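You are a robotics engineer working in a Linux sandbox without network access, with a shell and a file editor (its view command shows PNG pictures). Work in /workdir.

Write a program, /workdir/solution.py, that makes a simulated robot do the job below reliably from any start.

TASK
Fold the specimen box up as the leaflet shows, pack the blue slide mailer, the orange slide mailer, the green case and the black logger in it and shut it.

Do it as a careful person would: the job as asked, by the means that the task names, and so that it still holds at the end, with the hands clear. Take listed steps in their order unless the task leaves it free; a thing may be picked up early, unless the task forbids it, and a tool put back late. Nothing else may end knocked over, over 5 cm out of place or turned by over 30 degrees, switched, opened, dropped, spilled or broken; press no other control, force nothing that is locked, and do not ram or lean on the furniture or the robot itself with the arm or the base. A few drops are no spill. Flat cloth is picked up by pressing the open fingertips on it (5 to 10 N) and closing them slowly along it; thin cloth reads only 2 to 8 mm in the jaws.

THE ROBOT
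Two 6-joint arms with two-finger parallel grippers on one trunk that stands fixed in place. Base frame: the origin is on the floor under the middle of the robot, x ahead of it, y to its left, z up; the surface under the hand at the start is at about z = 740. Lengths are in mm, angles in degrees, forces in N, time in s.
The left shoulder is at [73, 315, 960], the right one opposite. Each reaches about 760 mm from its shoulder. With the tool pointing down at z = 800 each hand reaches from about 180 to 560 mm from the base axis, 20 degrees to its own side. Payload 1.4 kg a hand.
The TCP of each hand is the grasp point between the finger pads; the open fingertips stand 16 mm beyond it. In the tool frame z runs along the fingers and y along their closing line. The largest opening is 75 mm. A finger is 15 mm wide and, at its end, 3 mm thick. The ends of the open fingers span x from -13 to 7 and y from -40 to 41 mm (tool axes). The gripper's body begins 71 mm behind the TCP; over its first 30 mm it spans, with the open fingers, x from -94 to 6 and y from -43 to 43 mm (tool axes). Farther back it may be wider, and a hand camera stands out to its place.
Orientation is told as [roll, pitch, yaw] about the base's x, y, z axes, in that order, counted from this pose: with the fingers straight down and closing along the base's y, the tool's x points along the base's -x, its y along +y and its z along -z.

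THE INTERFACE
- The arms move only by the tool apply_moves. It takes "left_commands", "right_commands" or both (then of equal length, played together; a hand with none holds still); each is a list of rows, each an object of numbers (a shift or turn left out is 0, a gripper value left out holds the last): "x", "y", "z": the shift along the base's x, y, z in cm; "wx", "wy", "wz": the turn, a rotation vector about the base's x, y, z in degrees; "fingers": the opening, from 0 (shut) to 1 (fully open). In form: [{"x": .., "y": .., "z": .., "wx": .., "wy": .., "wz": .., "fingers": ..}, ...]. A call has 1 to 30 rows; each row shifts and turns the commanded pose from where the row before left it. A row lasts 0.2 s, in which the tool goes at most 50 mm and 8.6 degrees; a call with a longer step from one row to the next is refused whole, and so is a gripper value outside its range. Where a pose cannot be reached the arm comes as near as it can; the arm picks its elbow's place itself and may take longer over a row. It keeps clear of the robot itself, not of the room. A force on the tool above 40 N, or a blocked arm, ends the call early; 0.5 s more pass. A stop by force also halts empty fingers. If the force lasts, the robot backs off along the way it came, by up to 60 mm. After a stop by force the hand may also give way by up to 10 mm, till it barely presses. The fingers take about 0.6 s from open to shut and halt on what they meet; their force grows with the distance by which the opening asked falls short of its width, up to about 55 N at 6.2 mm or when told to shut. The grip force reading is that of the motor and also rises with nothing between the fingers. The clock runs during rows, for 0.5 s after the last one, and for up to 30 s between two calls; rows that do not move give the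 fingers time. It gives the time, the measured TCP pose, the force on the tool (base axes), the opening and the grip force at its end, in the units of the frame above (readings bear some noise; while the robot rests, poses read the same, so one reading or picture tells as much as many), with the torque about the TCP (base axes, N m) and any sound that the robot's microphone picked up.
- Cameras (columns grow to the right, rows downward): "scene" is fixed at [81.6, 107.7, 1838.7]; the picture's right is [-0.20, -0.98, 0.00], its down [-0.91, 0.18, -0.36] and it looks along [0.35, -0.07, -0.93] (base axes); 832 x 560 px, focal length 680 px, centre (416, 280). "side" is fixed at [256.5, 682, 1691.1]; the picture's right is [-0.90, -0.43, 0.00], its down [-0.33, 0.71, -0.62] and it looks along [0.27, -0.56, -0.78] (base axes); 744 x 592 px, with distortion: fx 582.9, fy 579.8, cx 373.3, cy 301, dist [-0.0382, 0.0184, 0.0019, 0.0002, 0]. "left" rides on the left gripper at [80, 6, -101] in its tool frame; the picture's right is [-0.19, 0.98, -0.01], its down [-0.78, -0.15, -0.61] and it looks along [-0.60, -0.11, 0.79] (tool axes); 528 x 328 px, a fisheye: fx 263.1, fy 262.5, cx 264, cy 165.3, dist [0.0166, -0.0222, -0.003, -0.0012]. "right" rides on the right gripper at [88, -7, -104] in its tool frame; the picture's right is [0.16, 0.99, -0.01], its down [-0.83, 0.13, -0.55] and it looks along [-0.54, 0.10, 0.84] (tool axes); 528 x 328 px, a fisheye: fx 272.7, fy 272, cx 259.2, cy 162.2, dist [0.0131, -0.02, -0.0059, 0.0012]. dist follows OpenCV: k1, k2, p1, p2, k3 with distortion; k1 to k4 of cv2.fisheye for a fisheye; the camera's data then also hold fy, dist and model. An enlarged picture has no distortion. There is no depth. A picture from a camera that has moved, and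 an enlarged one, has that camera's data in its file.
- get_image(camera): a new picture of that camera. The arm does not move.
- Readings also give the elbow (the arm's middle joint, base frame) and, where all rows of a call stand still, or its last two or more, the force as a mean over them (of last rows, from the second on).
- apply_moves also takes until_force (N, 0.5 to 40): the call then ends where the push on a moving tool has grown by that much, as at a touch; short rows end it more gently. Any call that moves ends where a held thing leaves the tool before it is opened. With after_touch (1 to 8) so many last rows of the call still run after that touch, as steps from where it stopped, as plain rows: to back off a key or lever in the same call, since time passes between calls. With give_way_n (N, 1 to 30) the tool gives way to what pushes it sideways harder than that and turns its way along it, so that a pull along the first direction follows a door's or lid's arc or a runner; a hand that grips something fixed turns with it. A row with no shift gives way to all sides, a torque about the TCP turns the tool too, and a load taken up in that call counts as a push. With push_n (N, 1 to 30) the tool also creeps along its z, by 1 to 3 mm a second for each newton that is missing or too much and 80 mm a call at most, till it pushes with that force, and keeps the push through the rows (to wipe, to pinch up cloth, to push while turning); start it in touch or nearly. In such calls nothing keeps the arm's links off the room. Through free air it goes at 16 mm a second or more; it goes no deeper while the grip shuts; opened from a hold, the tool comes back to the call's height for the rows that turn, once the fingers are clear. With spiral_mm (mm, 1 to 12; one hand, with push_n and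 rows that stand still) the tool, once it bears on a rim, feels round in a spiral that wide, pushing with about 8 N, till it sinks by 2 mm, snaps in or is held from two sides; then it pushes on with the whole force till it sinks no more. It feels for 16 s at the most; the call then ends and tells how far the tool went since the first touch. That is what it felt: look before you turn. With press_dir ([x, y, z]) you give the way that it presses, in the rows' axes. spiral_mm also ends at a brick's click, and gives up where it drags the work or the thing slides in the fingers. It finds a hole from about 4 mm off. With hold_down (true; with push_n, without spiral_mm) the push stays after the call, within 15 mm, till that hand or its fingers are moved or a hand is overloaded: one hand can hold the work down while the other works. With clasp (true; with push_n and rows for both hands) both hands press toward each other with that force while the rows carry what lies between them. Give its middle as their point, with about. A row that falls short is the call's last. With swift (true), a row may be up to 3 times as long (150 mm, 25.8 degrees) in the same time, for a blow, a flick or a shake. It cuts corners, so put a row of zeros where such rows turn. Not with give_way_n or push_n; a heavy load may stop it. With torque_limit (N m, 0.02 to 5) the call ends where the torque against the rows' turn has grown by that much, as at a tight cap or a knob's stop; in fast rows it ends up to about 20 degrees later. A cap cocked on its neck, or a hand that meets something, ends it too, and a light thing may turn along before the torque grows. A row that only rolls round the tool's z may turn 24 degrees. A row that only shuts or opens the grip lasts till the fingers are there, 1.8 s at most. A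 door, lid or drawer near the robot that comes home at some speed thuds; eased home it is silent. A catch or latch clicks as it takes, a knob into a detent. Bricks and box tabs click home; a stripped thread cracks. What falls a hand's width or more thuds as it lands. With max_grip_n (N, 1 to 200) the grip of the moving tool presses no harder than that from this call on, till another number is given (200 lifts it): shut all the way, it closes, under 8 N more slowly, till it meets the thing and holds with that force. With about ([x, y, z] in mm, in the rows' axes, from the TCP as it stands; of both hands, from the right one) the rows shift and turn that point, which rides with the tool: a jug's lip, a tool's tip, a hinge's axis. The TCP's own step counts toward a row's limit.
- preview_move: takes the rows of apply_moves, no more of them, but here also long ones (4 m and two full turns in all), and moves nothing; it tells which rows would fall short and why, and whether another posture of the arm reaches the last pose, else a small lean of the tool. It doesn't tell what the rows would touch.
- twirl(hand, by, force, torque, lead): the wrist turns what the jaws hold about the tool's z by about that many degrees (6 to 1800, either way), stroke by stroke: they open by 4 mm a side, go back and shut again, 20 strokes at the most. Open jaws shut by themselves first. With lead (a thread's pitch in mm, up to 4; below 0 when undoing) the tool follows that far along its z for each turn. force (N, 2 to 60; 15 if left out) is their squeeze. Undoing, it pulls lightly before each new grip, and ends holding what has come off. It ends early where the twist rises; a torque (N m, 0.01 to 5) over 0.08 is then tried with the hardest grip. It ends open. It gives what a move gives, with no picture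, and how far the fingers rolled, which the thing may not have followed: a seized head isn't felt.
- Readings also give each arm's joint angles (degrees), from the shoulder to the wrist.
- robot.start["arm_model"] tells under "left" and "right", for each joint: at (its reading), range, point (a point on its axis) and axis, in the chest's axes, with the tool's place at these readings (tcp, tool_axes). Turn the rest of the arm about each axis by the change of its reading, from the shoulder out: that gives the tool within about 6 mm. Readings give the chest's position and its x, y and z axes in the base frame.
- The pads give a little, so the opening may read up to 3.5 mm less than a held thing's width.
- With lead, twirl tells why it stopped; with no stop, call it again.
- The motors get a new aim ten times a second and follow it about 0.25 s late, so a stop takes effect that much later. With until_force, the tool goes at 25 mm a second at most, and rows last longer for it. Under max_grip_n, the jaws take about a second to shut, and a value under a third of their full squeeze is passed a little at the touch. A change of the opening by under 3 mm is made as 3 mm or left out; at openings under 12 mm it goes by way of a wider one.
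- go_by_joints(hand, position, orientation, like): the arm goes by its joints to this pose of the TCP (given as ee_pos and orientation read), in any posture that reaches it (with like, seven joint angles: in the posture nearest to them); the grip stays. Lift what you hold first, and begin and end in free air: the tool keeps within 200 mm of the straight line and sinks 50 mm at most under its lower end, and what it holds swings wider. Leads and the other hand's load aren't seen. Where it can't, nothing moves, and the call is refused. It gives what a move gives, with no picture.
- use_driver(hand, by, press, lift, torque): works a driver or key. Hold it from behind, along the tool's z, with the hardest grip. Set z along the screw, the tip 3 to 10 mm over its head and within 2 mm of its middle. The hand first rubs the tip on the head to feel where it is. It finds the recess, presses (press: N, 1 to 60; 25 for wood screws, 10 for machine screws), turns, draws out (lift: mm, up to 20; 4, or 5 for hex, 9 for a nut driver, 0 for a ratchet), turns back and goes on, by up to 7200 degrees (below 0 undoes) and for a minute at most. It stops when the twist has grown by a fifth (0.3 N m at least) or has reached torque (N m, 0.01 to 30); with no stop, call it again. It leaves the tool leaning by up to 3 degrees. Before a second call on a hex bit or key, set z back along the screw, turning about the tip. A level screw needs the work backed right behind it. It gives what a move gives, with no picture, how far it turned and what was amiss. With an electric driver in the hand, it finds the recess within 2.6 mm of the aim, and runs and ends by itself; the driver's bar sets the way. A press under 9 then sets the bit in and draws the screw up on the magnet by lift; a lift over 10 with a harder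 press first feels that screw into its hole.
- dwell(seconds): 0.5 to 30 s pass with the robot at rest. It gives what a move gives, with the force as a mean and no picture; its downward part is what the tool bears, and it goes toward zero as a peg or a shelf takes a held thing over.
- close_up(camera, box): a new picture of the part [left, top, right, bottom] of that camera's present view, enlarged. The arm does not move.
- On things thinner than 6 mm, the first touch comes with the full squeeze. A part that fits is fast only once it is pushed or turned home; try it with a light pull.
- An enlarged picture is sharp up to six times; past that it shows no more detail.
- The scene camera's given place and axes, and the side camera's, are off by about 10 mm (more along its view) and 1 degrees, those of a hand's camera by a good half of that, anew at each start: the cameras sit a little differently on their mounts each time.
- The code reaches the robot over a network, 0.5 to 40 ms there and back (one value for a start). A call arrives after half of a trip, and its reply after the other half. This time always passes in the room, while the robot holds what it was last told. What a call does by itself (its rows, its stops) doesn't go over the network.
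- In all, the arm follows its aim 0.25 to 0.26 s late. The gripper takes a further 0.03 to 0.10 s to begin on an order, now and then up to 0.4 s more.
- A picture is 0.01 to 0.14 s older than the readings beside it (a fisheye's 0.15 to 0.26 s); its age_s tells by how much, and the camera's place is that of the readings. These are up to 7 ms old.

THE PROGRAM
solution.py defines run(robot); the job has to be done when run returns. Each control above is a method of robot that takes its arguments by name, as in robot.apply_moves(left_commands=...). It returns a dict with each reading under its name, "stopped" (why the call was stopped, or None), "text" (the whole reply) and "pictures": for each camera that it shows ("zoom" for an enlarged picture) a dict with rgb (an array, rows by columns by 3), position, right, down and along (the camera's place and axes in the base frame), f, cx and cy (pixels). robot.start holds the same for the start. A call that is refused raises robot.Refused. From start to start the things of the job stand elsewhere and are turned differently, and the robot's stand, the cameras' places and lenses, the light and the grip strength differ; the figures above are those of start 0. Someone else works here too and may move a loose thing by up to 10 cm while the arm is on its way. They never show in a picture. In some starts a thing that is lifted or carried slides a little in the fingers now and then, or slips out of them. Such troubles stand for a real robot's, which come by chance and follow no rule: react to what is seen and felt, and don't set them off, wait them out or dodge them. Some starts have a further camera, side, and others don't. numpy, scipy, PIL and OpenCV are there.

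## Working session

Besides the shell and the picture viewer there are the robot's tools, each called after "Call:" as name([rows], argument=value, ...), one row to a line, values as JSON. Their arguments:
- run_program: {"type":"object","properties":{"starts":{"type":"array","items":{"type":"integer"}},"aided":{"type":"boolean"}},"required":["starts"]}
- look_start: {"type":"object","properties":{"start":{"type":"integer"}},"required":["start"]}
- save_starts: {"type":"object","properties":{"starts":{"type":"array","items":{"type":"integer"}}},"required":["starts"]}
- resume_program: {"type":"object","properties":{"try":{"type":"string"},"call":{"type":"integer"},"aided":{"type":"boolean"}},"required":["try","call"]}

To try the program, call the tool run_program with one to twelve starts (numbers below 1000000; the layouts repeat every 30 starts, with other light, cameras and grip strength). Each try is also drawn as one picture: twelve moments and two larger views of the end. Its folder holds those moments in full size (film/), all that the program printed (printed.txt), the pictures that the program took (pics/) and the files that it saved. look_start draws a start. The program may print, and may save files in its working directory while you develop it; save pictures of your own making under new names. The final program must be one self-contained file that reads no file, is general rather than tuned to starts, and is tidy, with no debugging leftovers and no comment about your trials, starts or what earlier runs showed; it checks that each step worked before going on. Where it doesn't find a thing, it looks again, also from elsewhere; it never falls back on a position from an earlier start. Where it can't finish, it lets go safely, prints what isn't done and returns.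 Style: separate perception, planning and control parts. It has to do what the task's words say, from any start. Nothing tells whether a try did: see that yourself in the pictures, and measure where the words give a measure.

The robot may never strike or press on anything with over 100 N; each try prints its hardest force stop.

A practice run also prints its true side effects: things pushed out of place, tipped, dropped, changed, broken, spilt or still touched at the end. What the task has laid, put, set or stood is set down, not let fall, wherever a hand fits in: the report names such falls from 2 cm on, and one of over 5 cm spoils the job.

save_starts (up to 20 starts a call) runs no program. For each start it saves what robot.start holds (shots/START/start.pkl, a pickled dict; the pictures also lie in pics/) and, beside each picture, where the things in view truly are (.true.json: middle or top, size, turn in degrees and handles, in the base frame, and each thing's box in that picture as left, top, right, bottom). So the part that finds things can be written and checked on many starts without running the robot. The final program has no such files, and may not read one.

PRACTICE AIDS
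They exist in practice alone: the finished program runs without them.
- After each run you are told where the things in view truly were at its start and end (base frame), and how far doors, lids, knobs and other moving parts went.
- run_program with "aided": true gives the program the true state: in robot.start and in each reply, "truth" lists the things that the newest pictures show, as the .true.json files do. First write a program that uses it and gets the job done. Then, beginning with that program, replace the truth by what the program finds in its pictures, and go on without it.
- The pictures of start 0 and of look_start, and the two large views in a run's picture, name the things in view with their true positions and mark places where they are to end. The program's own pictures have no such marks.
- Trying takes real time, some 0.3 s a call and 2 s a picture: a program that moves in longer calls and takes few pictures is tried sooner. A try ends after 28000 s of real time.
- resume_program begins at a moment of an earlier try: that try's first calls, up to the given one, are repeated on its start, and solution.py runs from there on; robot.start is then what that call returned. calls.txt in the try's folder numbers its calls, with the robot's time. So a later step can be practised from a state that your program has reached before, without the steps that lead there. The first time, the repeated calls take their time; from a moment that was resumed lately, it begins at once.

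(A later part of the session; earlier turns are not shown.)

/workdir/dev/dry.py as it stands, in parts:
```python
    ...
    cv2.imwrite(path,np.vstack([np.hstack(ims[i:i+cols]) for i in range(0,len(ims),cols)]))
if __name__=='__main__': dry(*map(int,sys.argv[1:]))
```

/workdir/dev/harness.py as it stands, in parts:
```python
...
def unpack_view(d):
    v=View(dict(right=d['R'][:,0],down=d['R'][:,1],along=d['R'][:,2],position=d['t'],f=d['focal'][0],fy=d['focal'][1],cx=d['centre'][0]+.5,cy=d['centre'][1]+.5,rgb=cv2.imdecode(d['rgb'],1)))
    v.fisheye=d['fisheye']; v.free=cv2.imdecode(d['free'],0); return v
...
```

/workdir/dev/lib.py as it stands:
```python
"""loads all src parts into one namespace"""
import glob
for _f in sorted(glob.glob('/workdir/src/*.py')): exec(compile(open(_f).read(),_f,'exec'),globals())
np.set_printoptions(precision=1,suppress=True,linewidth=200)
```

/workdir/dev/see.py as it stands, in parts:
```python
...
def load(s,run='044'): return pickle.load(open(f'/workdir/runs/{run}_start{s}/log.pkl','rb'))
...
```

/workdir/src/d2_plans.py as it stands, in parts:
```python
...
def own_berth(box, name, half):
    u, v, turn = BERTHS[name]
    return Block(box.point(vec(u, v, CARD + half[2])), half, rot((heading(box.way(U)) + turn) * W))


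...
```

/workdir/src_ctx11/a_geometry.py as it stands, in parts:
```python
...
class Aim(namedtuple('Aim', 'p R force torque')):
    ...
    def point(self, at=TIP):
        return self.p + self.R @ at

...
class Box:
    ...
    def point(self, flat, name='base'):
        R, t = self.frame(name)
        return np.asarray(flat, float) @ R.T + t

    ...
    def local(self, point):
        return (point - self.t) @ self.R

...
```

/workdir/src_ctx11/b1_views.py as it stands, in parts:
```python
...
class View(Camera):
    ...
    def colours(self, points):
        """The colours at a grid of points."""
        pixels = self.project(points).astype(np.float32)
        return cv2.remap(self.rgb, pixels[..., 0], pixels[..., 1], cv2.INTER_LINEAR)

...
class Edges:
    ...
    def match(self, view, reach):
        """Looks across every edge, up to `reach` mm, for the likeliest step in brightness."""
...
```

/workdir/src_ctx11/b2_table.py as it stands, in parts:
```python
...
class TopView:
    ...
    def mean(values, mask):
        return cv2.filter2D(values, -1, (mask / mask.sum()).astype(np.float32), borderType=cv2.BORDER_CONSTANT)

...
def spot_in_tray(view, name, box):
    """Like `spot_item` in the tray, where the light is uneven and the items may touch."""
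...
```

View /workdir/pics/m.png

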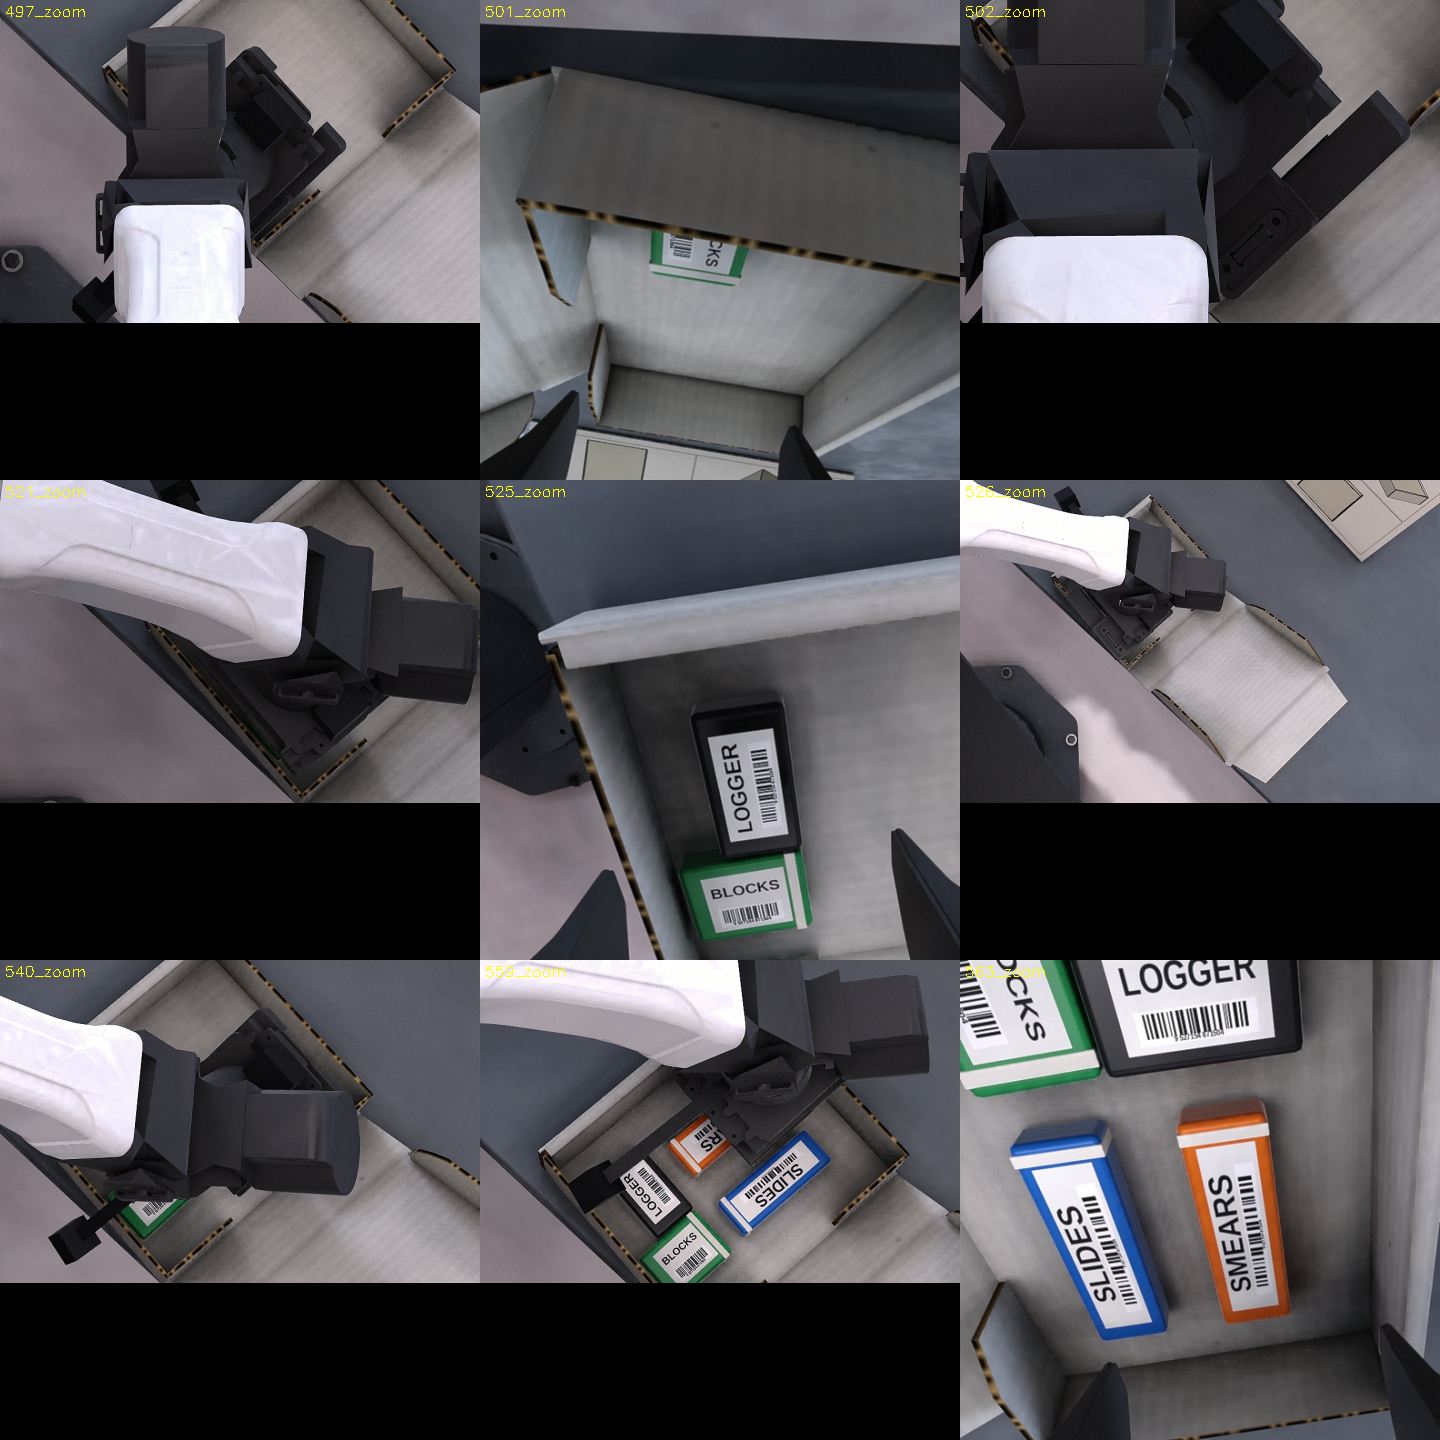

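```bash
cd /workdir; ls runs/064_start1035 | grep -v pkl | head -20; ls runs/064_start1035/*.pkl | wc -l; ls runs/064_start1035/*.pkl | sed 's/.*\///' | tr '\n' ' ' | cut -c1-900; echo; tail -5 runs/064_start1035/out.txt | cut -c1-300; ls dev; grep -n "ITEM_SIZES =" -A3 src/*.py
```

```text
calls.txt
film
film.png
out.txt
pics
printed.txt
solution.py
40
hist.pkl item0451.pkl item0452.pkl item0453.pkl item0481.pkl see0085.pkl see0106.pkl see0121.pkl see0136.pkl see0151.pkl see0179.pkl see0189.pkl see0210.pkl see0228.pkl see0234.pkl see0248.pkl see0265.pkl see0271.pkl see0285.pkl see0302.pkl see0328.pkl see0374.pkl see0389.pkl see0397.pkl see0410.pkl see0414.pkl see0427.pkl see0434.pkl see0459.pkl see0478.pkl see0497.pkl see0516.pkl see0525.pkl see0558.pkl see0561.pkl see0583.pkl see0611.pkl see0614.pkl see0628.pkl see0631.pkl 

[614|1213s|p214] see: 843/0.59 v3 nw=89!96
[620|1223s|p216] home: off[12 14] 0 nw=97 |l e[-1 1 2] F[0 0 1] g75 |r e[0 3 16] F[-1 -3 20] g0
[628|1261s|p219] see: 969/0.70 v3 moved [12 15] 0 lid=89 nw=89!130
[631|1261s|p222] see: 951/0.70 v3 nw=89!130
== DONE
__pycache__
bench.py
build.py
cal0.py
coll.py
collect.py
d1.py
d2.py
dry.py
dryall
e016.py
e017.py
e054.py
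ed.py
fit0.py
fitcoll.py
grip.py
harness.py
kin.py
lib.py
m
mont.py
o
oo
rect.py
rig.py
see.py
stub
sum
t1.py
t10.py
t11.py
t12.py
t13.py
t14.py
t15.py
t16.py
t17.py
t18.py
t19.py
t2.py
t20.py
t21.py
t22.py
t23.py
t24.py
t25.py
t3.py
t30.py
t31.py
t32.py
t33.py
t34.py
t35.py
t36.py
t37.py
t38.py
t4.py
t40.py
t41.py
t42.py
t5.py
t6.py
t7.py
t8.py
t9.py
top.py
util.py
warn.py
src/b2_table.py:5:ITEM_SIZES = {'blue slide mailer': vec(84, 30, 18), 'orange slide mailer': vec(84, 30, 18),
src/b2_table.py-6-              'green case': vec(49, 36, 18), 'black logger': vec(56, 33, 17)}
src/b2_table.py-7-TRAY_SHADE = 0.4                                # log ratio of the tray's floor to a middling grey
src/b2_table.py-8-LEAFLET_HALF, LEAFLET_LEAN = vec(110, 212, 155), 25
```

```bash
cd /workdir; cat dev/stub; wc -l dev/harness.py 2>/dev/null; cat dev/harness.py 2>/dev/null | head -150
```

```text
#!/bin/bash
# stub "python statement(s)" -> solution.py practice stub
printf "import sys; sys.path.insert(0,'/workdir/dev')\nfrom harness import *\ndef run(robot):\n    %s\n" "$1" > /workdir/solution.py
cd /workdir/dev && python3 -c "import lib"
121 dev/harness.py
"""practice harness: compares with truth, keeps state for resume, compact log"""
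import lib
from lib import *
import pickle, sys, glob, traceback, time, io, os
TRUE={'front':'front wall','ridge':'wall top','inner':'inner wall','back':'back wall','lid':'lid','flap':'lid flap'}
def truename(n,mirror):
    if n in TRUE: return TRUE[n]
    s,r=n.split(' ',1); return ('right' if (s=='far')!=mirror else 'left')+' '+{'wing':'lid wing'}.get(r,r)
SHORT=lambda n:''.join(w[0] for w in n.split()) if ' ' in n else n
def tidy(o): return re.sub(r' +',' ',re.sub(r'\.0?([ \],])',r'\1',o)).replace('[ ','[').replace('-0 ','0 ').replace('-0]','0]')
class Spy:
    def __init__(s,robot): s.r=robot; s.start=robot.start; s.n=0; s.truth=robot.start.get('truth') or []; s.Refused=robot.Refused; s.pics=0; s.seen={}
    def __getattr__(s,name):
        def f(**k):
            r=getattr(s.r,name)(**k); s.n+=1
            if r.get('pictures'): s.pics+=1
            else: s.seen={}
            s.seen.update({t['name'].replace('specimen box ',''):t for t in r.get('truth') or []})
            snd=[l[:230] for l in r['text'].split('\n') if l.strip() and ('out of reach' in l or not l.startswith(('left','right','chest','clock')))] if name in('apply_moves','dwell') else 0
            if snd: print(f'   [{s.n}]',snd)
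            return r
        return f
def pack_view(v): return dict(R=v.R,t=v.t,focal=v.focal,centre=v.centre,fisheye=v.fisheye,rgb=cv2.imencode('.png',v.rgb.astype(np.uint8))[1],free=cv2.imencode('.png',v.free)[1])
def unpack_view(d):
    v=View(dict(right=d['R'][:,0],down=d['R'][:,1],along=d['R'][:,2],position=d['t'],f=d['focal'][0],fy=d['focal'][1],cx=d['centre'][0]+.5,cy=d['centre'][1]+.5,rgb=cv2.imdecode(d['rgb'],1)))
    v.fisheye=d['fisheye']; v.free=cv2.imdecode(d['free'],0); return v
class Dev:
    trust=False; snaps=True; gauge=None
D=Dev()
def true_angles(spy,box):
    T=spy.seen; m=np.linalg.det(box.R)<0
    return {n:T[truename(n,m)]['now'] for n in PANELS if n!='base' and truename(n,m) in T and 'now' in T[truename(n,m)]}
def to_work(p): return D.gauge[0]@vec(*p)+D.gauge[1]
def true_pose(spy,box):
    t=spy.seen.get('specimen box')
    if not t or D.gauge is None: return None,0
    return Box(D.gauge[0]@rot(t['yaw']*W)*vec(np.linalg.det(box.R),1,1),to_work(t['centre'])),t['tilt']
def head(s,tag): return f"[{s.arms.robot.n}|{s.arms.reply['clock']:.0f}s|p{s.arms.robot.pics}] {tag}:"
def note(s,tag,P=None,half=200,fit=None):
    spy,box=s.arms.robot,s.room.box
    if tag=='check':
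        sh,tu=box.way_to(fit.box)
        if half<.5 or np.linalg.norm(sh)>4 or abs(tu)>2: print(tidy(head(s,tag)+f' {P}/{half:.2f} {sh[:2].round()} {tu:.0f}'))
        return
    if tag=='see':
        A=true_angles(spy,box); tb,tilt=true_pose(spy,box); b=fit.box; o=head(s,'see')+' %d/%.2f'%agreement(fit)+f' v{len(P)}'
        if tb:
            sh,tu=tb.way_to(b)
            if np.linalg.norm(sh)>2 or abs(tu)>1.2 or tilt>1: o+=f' ERR {sh[:2].round()} {tu:.1f} tilt {tilt}'
        sh,tu=box.way_to(b)
        if np.linalg.norm(sh)>4 or abs(tu)>2: o+=f' moved {sh[:2].round()} {tu:.0f}'
        for n in PANEL_NAMES[1:]:
            if n in A and abs(A[n]-b.angles[n])>4: o+=f" {SHORT(n)}={b.angles[n]:.0f}!{A[n]:.0f}"
            elif abs(box.angles[n]-b.angles[n])>5 or half.get(n,0)>10 and abs(b.angles[n])>3: o+=f" {SHORT(n)}={b.angles[n]:.0f}"+('' if n in A else '?')
        print(tidy(o))
        pickle.dump(dict(views=[pack_view(v) for v in P],doubts=half,box=(box.R,box.t,box.angles),fit=(b.R,b.t,b.angles),true=tb and (tb.R,tb.t),A=A),open(f'see{spy.n:04d}.pkl','wb'))
        if D.trust: b.angles.update({n:a for n,a in A.items() if abs(a-b.angles[n])>4})
        return
    if D.snaps: s.look('scene',np.array([box.point(50*V+30*W) if P is None else P]),half*1.25)
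    A=true_angles(spy,box); tb,tilt=true_pose(spy,box); o=head(s,tag)
    if tb:
        sh,tu=box.way_to(tb)
        if np.linalg.norm(sh)>3 or abs(tu)>2: o+=f' off{sh[:2].round()} {tu:.0f}'
        if tilt>1: o+=f' t{tilt:.0f}'
    last=getattr(D,'last',{}); o+=''.join(f' {SHORT(n)}={a:.0f}' for n,a in A.items() if abs(a-last.get(n,0))>2); D.last={**last,**{n:a for n,a in A.items() if abs(a-last.get(n,0))>2}}
    for h in HANDS:
        a=s.arms.aim(h)
        if min(np.linalg.norm(a.p-parked(h,w).p) for w in(0,1))>5: o+=f" |{h[0]} e{(s.arms.where(h).point()-a.point()).round()} F{s.arms.force(h).round()} g{s.arms.width(h):.0f}"
    print(tidy(o))
def safe_note(*a,**k):
    try: note(*a,**k)
    except Trouble: raise
    except Exception: traceback.print_exc(limit=-1,file=sys.stdout)
Eyes.note=safe_note
real_find_items=Eyes.find_items
def find_items(s,names,view,near=None):
    found=real_find_items(s,names,view,near); spy=s.arms.robot; o=''
    for n in names:
        t=spy.seen.get(n)
        if n not in found: o+=f' {n[:5]}:none' if t else ''
        elif t and D.gauge is not None:
            b=s.room.blocks[n]; sh,tu=Block(to_work(t['centre']),b.half,D.gauge[0]@rot(t['yaw']*W)).way_to(b)
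            if np.linalg.norm(sh[:2])>5 or abs(tu)>8: o+=f' {n[:5]}:{sh[:2].round()} {tu:.0f} size{(2*b.half).round()}'
    if o:
        print(tidy(head(s,'items')+(' hand' if view.fisheye is not None else '')+(' near' if near is not None else '')+o))
        if D.gauge is not None: pickle.dump(dict(view=pack_view(view),names=list(names),near=near,room=s.room,truth={n:spy.seen.get(n) for n in names},gauge=D.gauge),open(f'item{spy.n:04d}.pkl','wb'))
    return found
Eyes.find_items=find_items
class P_(pickle.Pickler):
    def persistent_id(s,o): return 'robot' if isinstance(o,Spy) else None
def dump(job):
    for v in [*job.eyes.told.values(),job.eyes.scene]: v.rgb=v.light=None; v._edge_maps={}
    f=io.BytesIO(); P_(f).dump((job,D.gauge,job.arms.robot.n,getattr(D,'last',{}))); import zlib; return zlib.compress(f.getvalue())
def restore(blob,spy):
    import zlib
    u=pickle.Unpickler(io.BytesIO(zlib.decompress(blob))); u.persistent_load=lambda i:spy; job,D.gauge,spy.n,D.last=u.load(); return job
def key(r): return np.r_[r['left_ee_pos'],r['right_ee_pos'],r['left_orientation'],r['right_orientation']]
def mark(job,k,tag):
    D.hist.append(dict(clock=job.arms.reply['clock'],key=key(job.arms.reply),k=k,n=job.arms.robot.n,blob=dump(job))); pickle.dump(D.hist,open('hist.pkl','wb'))
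    print(f'== {k} {tag}: call {job.arms.robot.n} ({time.time()-D.t0:.0f}s real)')
def go(robot,until=99,resume=None,trust=False,snaps=True):
    """resume=(run folder prefix, step number)"""
    sys.stdout=open('out.txt','w',buffering=1); spy=Spy(robot); D.trust,D.snaps,D.t0,D.hist=trust,snaps,time.time(),[]; k0=0
    try:
        if resume:
            H=pickle.load(open(glob.glob(f'/workdir/runs/{resume[0]}/hist.pkl')[0],'rb')); k0=resume[1]; D.hist=[h for h in H if h['k']<k0]
            job=restore([h for h in H if h['k']==k0][0]['blob'],spy)
        else:
            job=Job(spy); job.get_ready(); b=job.room.box; T=spy.seen
            if 'specimen box' in T:
                t=T['specimen box']; c=vec(*t['centre']); ys=[wrap(heading(vec(*T[n]['centre'])-c)-a-t['yaw']) for n,a in(('lid',90),('lid flap',90),('inner wall',-90)) if n in T]
                G=rot((heading(b.R[:,1])-90-t['yaw']-(np.mean(ys) if ys else 0))*W); D.gauge=G,b.t-G@c
                print(tidy(f'box {b.t.round()} gauge {(b.t-c).round()} {heading(G[:,0]):.1f} edge {job.room.edge[0][0]:.0f} home {job.folder.home.t[0]:.0f} lid {job.folder.lid} items '+' '.join(str((k.middle-to_work(T[n]['centre'])).round()) for n,k in job.room.blocks.items() if n in T)))
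        D.job=job
        for k,step in enumerate(job.steps()):
            if k<k0: continue
            mark(job,k,step.what)
            if k>=until: break
            job.achieve(step._replace(tries=min(step.tries,getattr(D,'tries',{}).get(k,99))))
        else: job.hands.let_go(); print('== DONE')
    except Exception: traceback.print_exc(limit=-3,file=sys.stdout)
```

```bash
cd /workdir; cat runs/064_start1035/printed.txt | head; ls runs/064_start1035/pics | tail -6; cat $(ls -v runs/064_start1035/pics/*.json | tail -1) | cut -c1-600; tail -3 runs/064_start1035/calls.txt | cut -c1-300; grep -h "set down" runs/06[34]_*/out.txt | sed 's/.*set down://' | sed 's/.*|\([lr]\) e/\1 e/' | head -0
```

```text
682_zoom.json
682_zoom.png
684_zoom.json
684_zoom.png
685_zoom.json
685_zoom.png
{"position": [189.8, -466.2, 1055.8], "right": [-0.6172, 0.786, -0.0356], "down": [0.6326, 0.5225, 0.5718], "along": [0.468, 0.3304, -0.8197], "f": 711.0, "cx": -127.2, "cy": -95.8, "age_s": 0.256}
635 1267.4 s apply_moves
636 1271.0 s apply_moves
637 1271.9 s apply_moves
```

```bash
cd /workdir; cat > dev/t43.py <<'E'
import re,glob,numpy as np
R={}
for f in sorted(glob.glob('/workdir/runs/06[0-4]_*/out.txt')):
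    k=None
    for l in open(f):
        m=re.match(r'== (\d+)',l)
        if m: k=int(m.group(1))
        m=re.search(r'(gripped|set down):.*\|([lr]) e\[([^\]]*)\] F\[([^\]]*)\] g(\d+)\s*$',l)
        if m and k and 9<=k<=12 and int(m.group(5))<70: R.setdefault((k,m.group(1)),[]).append([float(x) for x in m.group(3).split()])
for k,v in R.items():
    v=np.array(v); print(k,len(v),v.mean(0).round(1),v.std(0).round(1),v.min(0),v.max(0))
E
python3 dev/t43.py
```

```text
(9, 'gripped') 26 [-1.4 -0.1 -1.6] [1.3 2.6 0.9] [-3. -4. -3.] [2. 5. 1.]
(9, 'set down') 24 [-4.   0.  -2.7] [1.2 1.8 0.7] [-6. -4. -4.] [-1.  5. -1.]
(10, 'gripped') 26 [-1.3 -0.8 -1.4] [1.3 2.  0.8] [-4. -3. -3.] [1. 4. 0.]
(10, 'set down') 26 [-4.3 -0.1 -1.5] [1.5 1.6 3.3] [-7. -3. -4.] [ 0.  4. 13.]
(11, 'gripped') 24 [-1.  -0.7 -1.7] [1.6 2.8 0.8] [-4. -5. -3.] [2. 5. 0.]
(11, 'set down') 24 [-3.3  1.2 -2.1] [2.1 1.8 2.3] [-7. -2. -4.] [1. 5. 8.]
(12, 'gripped') 23 [-1.3  0.  -1.5] [1.7 1.8 1.1] [-5. -4. -3.] [3. 3. 1.]
(12, 'set down') 23 [-3.7 -0.7 -1.5] [1.5 2.  2.4] [-6. -4. -4.] [-1.  3.  7.]
```

```bash
cd /workdir; sed -n 1,49p src/b2_table.py; grep -n "def \|^class " src/b1_views.py | head -50
```

```text
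# ======================================================================================
# Perception: the table and the loose things on it
# ======================================================================================

ITEM_SIZES = {'blue slide mailer': vec(84, 30, 18), 'orange slide mailer': vec(84, 30, 18),
              'green case': vec(49, 36, 18), 'black logger': vec(56, 33, 17)}
TRAY_SHADE = 0.4                                # log ratio of the tray's floor to a middling grey
LEAFLET_HALF, LEAFLET_LEAN = vec(110, 212, 155), 25


def ramp(values, low, high):
    return np.clip((values - low) / (high - low), 0, 1).astype(np.float32)


def commonest_colour(view, points):
    if len(points) < 20:
        return None
    colours = np.log(view.colours(points[None])[0] + 15)
    alike = np.abs(colours[::5, None] - colours).max(-1) < 0.1
    return np.median(colours[alike[alike.sum(1).argmax()]], axis=0)


class TopView:
    """A picture laid on a level plane. Its colours are told as log ratios to the table's."""

    def __init__(self, view, table, middle, half, cell):
        rows, columns = (np.arange(-h, h + 0.1, cell) for h in half)
        self.points = middle + np.stack(np.broadcast_arrays(rows[:, None], columns, 0.0), -1)
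        self.cell, self.seen = cell, view.sees(self.points)
        self.set_tone(np.log(view.colours(self.points) + 15) - table)

    def set_tone(self, tone):
        self.tone, self.white = tone, ramp(tone.min(-1), 0.1, 0.4) * self.seen
        self.bare = ramp(np.abs(tone.mean(-1) + 0.03), 0.42, 0.26) * ramp(np.ptp(tone, axis=-1), 0.2, 0.1) * self.seen

    def at(self, values, points):
        cells = (points - self.points[0, 0]) / self.cell
        return map_coordinates(values.astype(np.float32), [cells[..., 0], cells[..., 1]], order=1)

    def coloured_like(self, name):
        red, green, blue = np.moveaxis(self.tone, -1, 0)
        return self.seen * {'blue': ramp(blue - red, 0.2, 0.6) * ramp(green - red, 0, 0.15) * ramp(blue - green, -0.1, 0.1),
                            'orange': ramp(red - blue, 0.4, 0.8) * ramp(red - green, 0.25, 0.45),
                            'green': ramp(green - np.maximum(red, blue), 0.06, 0.25),
                            'black': ramp(self.tone.max(-1), -0.1, -0.4)}[name.split()[0]]


def spot_item(top, name, where):
    """The likeliest rough pose of an item, whose top is a coloured rim round a white label, and how well it matches (1: fully)."""
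9:class Camera:
12:    def __init__(self, R, t):
15:    def placed(self, R, t):
20:    def nudged(self, turn, shift=0.0, about=None):
25:class View(Camera):
28:    def __init__(self, picture):
38:    def project(self, points):
47:    def scale(self, points):
51:    def cells(self, pixels):
56:    def sees(self, points):
59:    def hide(self, posture):
71:    def colours(self, points):
76:    def edge_maps(self, slack):
91:    def support(self, points, tangents, slack):
102:def sample_edges(spacing=5.0):
126:class Edges:
129:    def __init__(self, box, view):
154:    def points(self, box):
158:    def match(self, view, reach):
180:    def misses(self, box, view):
188:def fit_edges(model, doubts, reaches):
198:        def misses(values):
214:def search_pose(box, views, shift, turn, step):
231:def locate_camera(view, box, turn, shift):
242:def branch(name):
247:def search_fold(box, views, seen, name, span):
260:def search_any_fold(box, views, name):
262:    def support(state):
269:def fit_box(box, views, doubts):
271:    def model(x):
279:def agreement(fit, names=PANELS):
285:def merit(fit):
289:def fit_folds(box, views, doubts):
301:def track(box, views, doubts):
309:def calibrate(box, sightings):
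313:    def unpack(x):
317:    def misses(x):
```

```bash
cd /workdir; grep -n "PANELS\b" src/a_geometry.py | head -3; sed -n '/^CARD/,/^class Box/p' src/a_geometry.py | head -70; cat src/c_clearance.py | sed -n 1,75p
```

```text
280:PANELS = build_panels()
288:        self.angles = dict.fromkeys(PANELS, 0.0) if angles is None else angles
294:            panel = PANELS[name]
CARD = 1.5                                      # half the card's thickness
Panel = namedtuple('Panel', 'parent hinge out outline')
SLOTS = [np.array([(31.8, -77.2), (31.8, -72.5), (69, -72.5), (69, -77.2)]) * (s, 1) for s in (1, -1)]


def build_panels():
    def symmetric(*half):
        return np.array(list(half) + [(-u, v) for u, v in half[::-1]], float)

    panels = {
        'base': Panel(None, 0 * U, U, symmetric((91.5, -81.5), (91.5, 81.5))),
        'front': Panel('base', -81.55 * V, -V, symmetric((92.8, -132.6), (92.8, -87.5), (91.5, -81.5))),
        'ridge': Panel('front', -132.6 * V, -V, symmetric((88.1, -139.4), (88.4, -132.6))),
        'inner': Panel('ridge', -139.4 * V, -V, symmetric(
            (32.7, -188.6), (35, -191.6), (65.7, -191.6), (68, -188.6), (85.5, -188.6), (88.1, -139.4))),
        'back': Panel('base', 81.55 * V, V, symmetric((91.5, 81.5), (91.4, 132.5))),
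        'lid': Panel('back', 132.5 * V, V, symmetric((87.1, 132.5), (87.1, 139), (87.1, 279.2), (87.1, 285.5))),
        'flap': Panel('lid', 285.5 * V, V, symmetric((81, 285.5), (70.2, 328))),
    }
    side = np.array([(91.5, -78.1), (142.3, -78.1), (142.3, 78.1), (91.5, 78.1)])
    ear = np.array([(94.9, 78.1), (140.2, 78.1), (140.2, 117.5), (130.1, 137.2), (94.9, 137.2)])
    wing = np.array([(87.1, 139), (96.2, 141.6), (103.2, 146.3), (112, 155.4), (121.3, 169.7), (129.4, 186.2),
                     (129.4, 262), (87.1, 279.2)])
    for name, s in (('far', 1), ('near', -1)):
        panels[name + ' side'] = Panel('base', 91.5 * s * U, s * U, side * (s, 1))
        panels[name + ' front ear'] = Panel(name + ' side', vec(91.5 * s, -78.1, 0), -V, ear * (s, -1))
        panels[name + ' back ear'] = Panel(name + ' side', vec(91.5 * s, 78.1, 0), V, ear * (s, 1))
        panels[name + ' wing'] = Panel('lid', 87.1 * s * U, s * U, wing * (s, 1))
    return panels


PANELS = build_panels()


class Box:
# ======================================================================================
# Planning: clearances and paths through free air
# ======================================================================================

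# Capsules (link, one end, other end, radius). Links: upper arm, forearm, wrist, hand, two fingers.
CAPSULES = [(0, (0, 0, 0), (264, 0, 0), 45), (1, (0, 0, 0), (15, 0, 55), 50), (1, (30, 0, 55), (252, 0, 0), 36),
            (2, (0, -15, 0), (0, 15, 0), 36), (2, (74, 0, 45), (74, 0, 75), 36), (2, (25, 0, 45), (50, 0, 70), 32),
            (3, (-44, 0, -166), (-44, 0, -95), 33), (3, (-80, 26, -76), (-8, 26, -76), 21),
            (3, (-80, -26, -76), (-8, -26, -76), 21), (3, (-14, 0, -115), (85, 0, -113), 10),
            (3, (95, 0, -112), (96, 0, -111), 22)]
CAPSULES += [(link, *c) for link in (4, 5) for c in (
    ((0, 2, 14), (0, 12, -55), 8), ((-10, 3, 5), (-50, 10, -45), 8), ((-85, 10, -60), (0, 15, -58), 15))]
CAPSULE_LINK = np.array([c[0] for c in CAPSULES])
CAPSULE_ENDS = np.array([c[1:3] for c in CAPSULES], float)
CAPSULE_RADIUS = np.array([c[3] for c in CAPSULES], float)
FINGERS_FROM = 11
PLATE = Block(vec(40, 0, 853), vec(122, 427, 42), np.eye(3))        # it carries the arms


def finger_skin():
    """Points on one finger, its pad at y = 0."""
    points = []
    for depth in np.arange(0, 55, 4.0):
        back, front, thick = -6 - 0.94 * depth, 6 + 0.1 * depth, 3 + 0.3 * depth
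        points += [(x, y, 17 - depth) for x in np.linspace(back, front, 4) for y in (0, thick)]
    return np.array(points)


FINGER_SKIN = finger_skin()


def link_frames(chain, opening):
    joints, across = chain.points[1:5], chain.axes[1]
    origins, frames = list(joints[:3]), []
    for a, b in zip(joints, joints[1:]):
        x = unit(b - a)
        frames.append(np.stack([x, across, cross(x, across)], 1))
    half = chain.R[:, 1] * opening / 2
    origins += [chain.p, chain.p + half, chain.p - half]
    frames += [chain.R, chain.R, chain.R * vec(1, -1, 1)]
    return np.array(origins), np.array(frames)


class Posture:
    """The space that an arm takes up, with points of its load in the tool frame."""

    def __init__(self, chain, opening, load=np.zeros((0, 3))):
        origins, frames = link_frames(chain, opening)
        self.ends = origins[CAPSULE_LINK, None] + np.einsum('kij,knj->kni', frames[CAPSULE_LINK], CAPSULE_ENDS)
        self.fingers = np.vstack([FINGER_SKIN @ frames[k].T + origins[k] for k in (4, 5)])
        self.load = load @ chain.R.T + chain.p

    def balls(self, fine=True, whole=False):
        """Centres and radii of balls that fill the arm from the elbow on; with `fine`, the fingers' true skin is used."""
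        keep = np.arange(len(CAPSULES)) > (-1 if whole else 1)
        if fine:
            keep[FINGERS_FROM:] = False
            keep[[-1, -4]] = True
        a, b = self.ends[keep, 0], self.ends[keep, 1]
        centres = (a + (b - a) * np.linspace(0, 1, 7)[:, None, None]).reshape(-1, 3)
        radii = np.tile(CAPSULE_RADIUS[keep], 7)
        if fine:
            return np.vstack([centres, self.fingers, self.load]), np.r_[radii, np.zeros(len(self.fingers) + len(self.load))]
        return centres, radii

    def gap_to_arm(self, other):
        a, c = self.ends[:, None, 0], other.ends[None, :, 0]
        d1, d2, r = self.ends[:, None, 1] - a, other.ends[None, :, 1] - c, a - c
        l1, l2, b = (d1 * d1).sum(-1), (d2 * d2).sum(-1), (d1 * d2).sum(-1)
        r1, r2 = (d1 * r).sum(-1), (d2 * r).sum(-1)
        s = np.clip((b * r2 - r1 * l2) / np.maximum(l1 * l2 - b * b, 1e-9), 0, 1)
        t = np.clip((b * s + r2) / l2, 0, 1)
        s = np.clip((b * t - r1) / l1, 0, 1)
        distance = np.linalg.norm(r + d1 * s[..., None] - d2 * t[..., None], axis=-1)
        return (distance - CAPSULE_RADIUS[:, None] - CAPSULE_RADIUS).min()
```

```bash
cd /workdir; cat > dev/t44.py <<'E'
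# rectified tray views after packing
from harness import *
import re
def packed_views(pat):
    for d in sorted(glob.glob('/workdir/runs/'+pat)):
        t=open(d+'/out.txt').read(); m=re.search(r'== 13 .*call (\d+)',t)
        if not m: continue
        f=d+'/see%04d.pkl'%int(m.group(1))
        if not os.path.exists(f): continue
        S=pickle.load(open(f,'rb')); yield d.split('/')[-1],Box(*S['fit']),[unpack_view(v) for v in S['views']]
def tile(box,view,name,blocks):
    us,vs=np.arange(-100,100,.8),np.arange(-90,90,.8)
    P=box.point(np.stack(np.broadcast_arrays(us[None,:],vs[::-1,None],19.5),-1))
    im=np.ascontiguousarray(view.colours(P).clip(0,255).astype(np.uint8))
    px=lambda q:(int((q[0]+100)/.8),int((90-q[1])/.8))
    cv2.rectangle(im,px((-81,-60)),px((81,73)),(255,255,0),1)
    for b in blocks:
        c=box.local(b.middle+np.array([(1,1,0),(1,-1,0),(-1,-1,0),(-1,1,0)])*b.half@b.R.T)
        cv2.polylines(im,[np.array([px(q) for q in c])],True,(255,0,255),1)
    cv2.putText(im,name,(2,12),0,.4,(255,255,0)); return im
def sheet(T,c=6):
    while len(T)%c: T.append(T[0]*0)
    cv2.imwrite('/workdir/pics/m.png',np.vstack([np.hstack(T[i:i+c]) for i in range(0,len(T),c)])[...,::-1])
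if __name__=='__main__':
    sheet([tile(box,V_[0],n,[own_berth(box,k,ITEM_SIZES[k]/2) for k in BERTHS]) for n,box,V_ in packed_views(sys.argv[1])])
E
cd dev; python3 t44.py '06[34]_*'
```

```text
(no output)
```

View /workdir/pics/m.png

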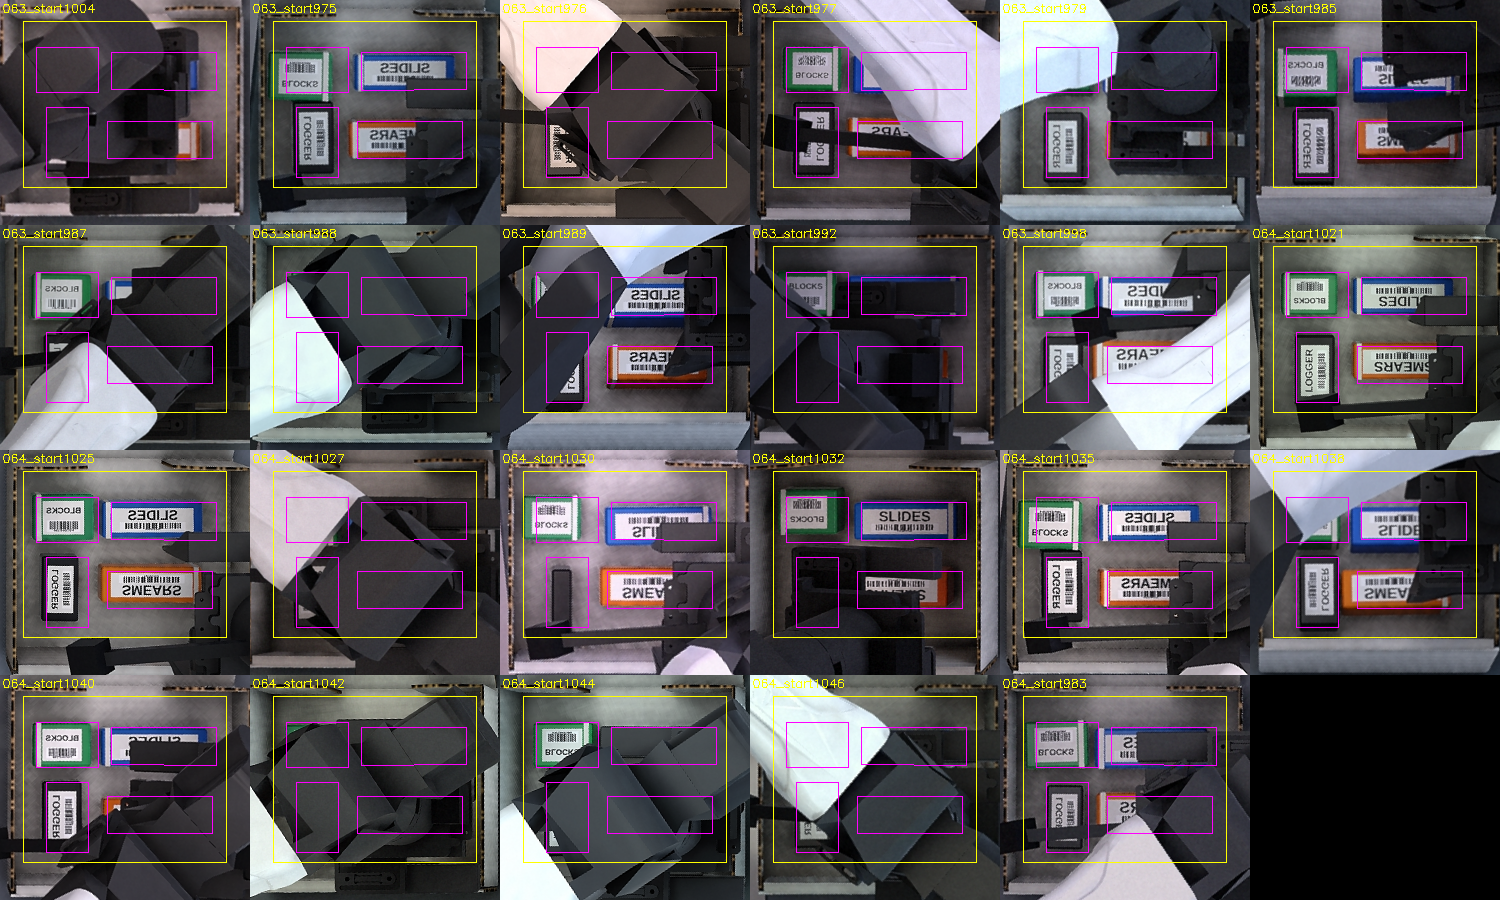

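```bash
cd /workdir; cat > dev/t45.py <<'E'
from t44 import *
def parked_views(pat):
    for d in sorted(glob.glob('/workdir/runs/'+pat)):
        if not os.path.exists(d+'/out.txt'): continue
        t=open(d+'/out.txt').read(); m=re.search(r'== 14 .*call (\d+)',t)
        if not m: continue
        f=d+'/see%04d.pkl'%int(m.group(1))
        if not os.path.exists(f): continue
        S=pickle.load(open(f,'rb')); yield d.split('/')[-1],Box(*S['fit']),[unpack_view(v) for v in S['views']]
if __name__=='__main__':
    T=[];E={k:[] for k in BERTHS}
    for n,box,V_ in parked_views(sys.argv[1]):
        F={k:spot_in_tray(V_[0],k,box) for k in BERTHS}
        for k,(b,m) in F.items():
            if m>.28: E[k].append(box.local(b.middle)[:2]-BERTHS[k][:2])
        if min(m for b,m in F.values())<.4: print(n,[round(float(m),2) for b,m in F.values()])
        T.append(tile(box,V_[0],n,[b for b,m in F.values() if m>.28]))
    for k,e in E.items(): e=np.array(e); print(k,len(e),e.mean(0).round(1),e.std(0).round(1),e.min(0).round(),e.max(0).round())
    sheet(T)
E
cd dev; python3 t45.py '06[34]_*'
```

```text
063_start1004 [0.77, 0.34, 0.79, 0.64]
063_start992 [0.95, 0.27, 0.78, 0.76]
064_start1021 [0.79, 0.37, 0.72, 0.63]
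064_start1027 [0.89, 0.22, 0.75, 0.67]
064_start1030 [0.92, 0.2, 0.8, 0.73]
064_start1032 [0.96, 0.39, 0.82, 0.77]
064_start983 [0.79, 0.39, 0.78, 0.71]
green case 23 [-6.6 -0.2] [3.8 2.4] [-14.  -4.] [2. 6.]
black logger 20 [-2.2 -0.4] [2.1 4.3] [-6. -7.] [2. 8.]
blue slide mailer 23 [-8.1 -1.4] [3.6 2. ] [-15.  -5.] [3. 3.]
orange slide mailer 23 [-5.6  0.6] [4.7 2. ] [-16.  -4.] [2. 4.]
```

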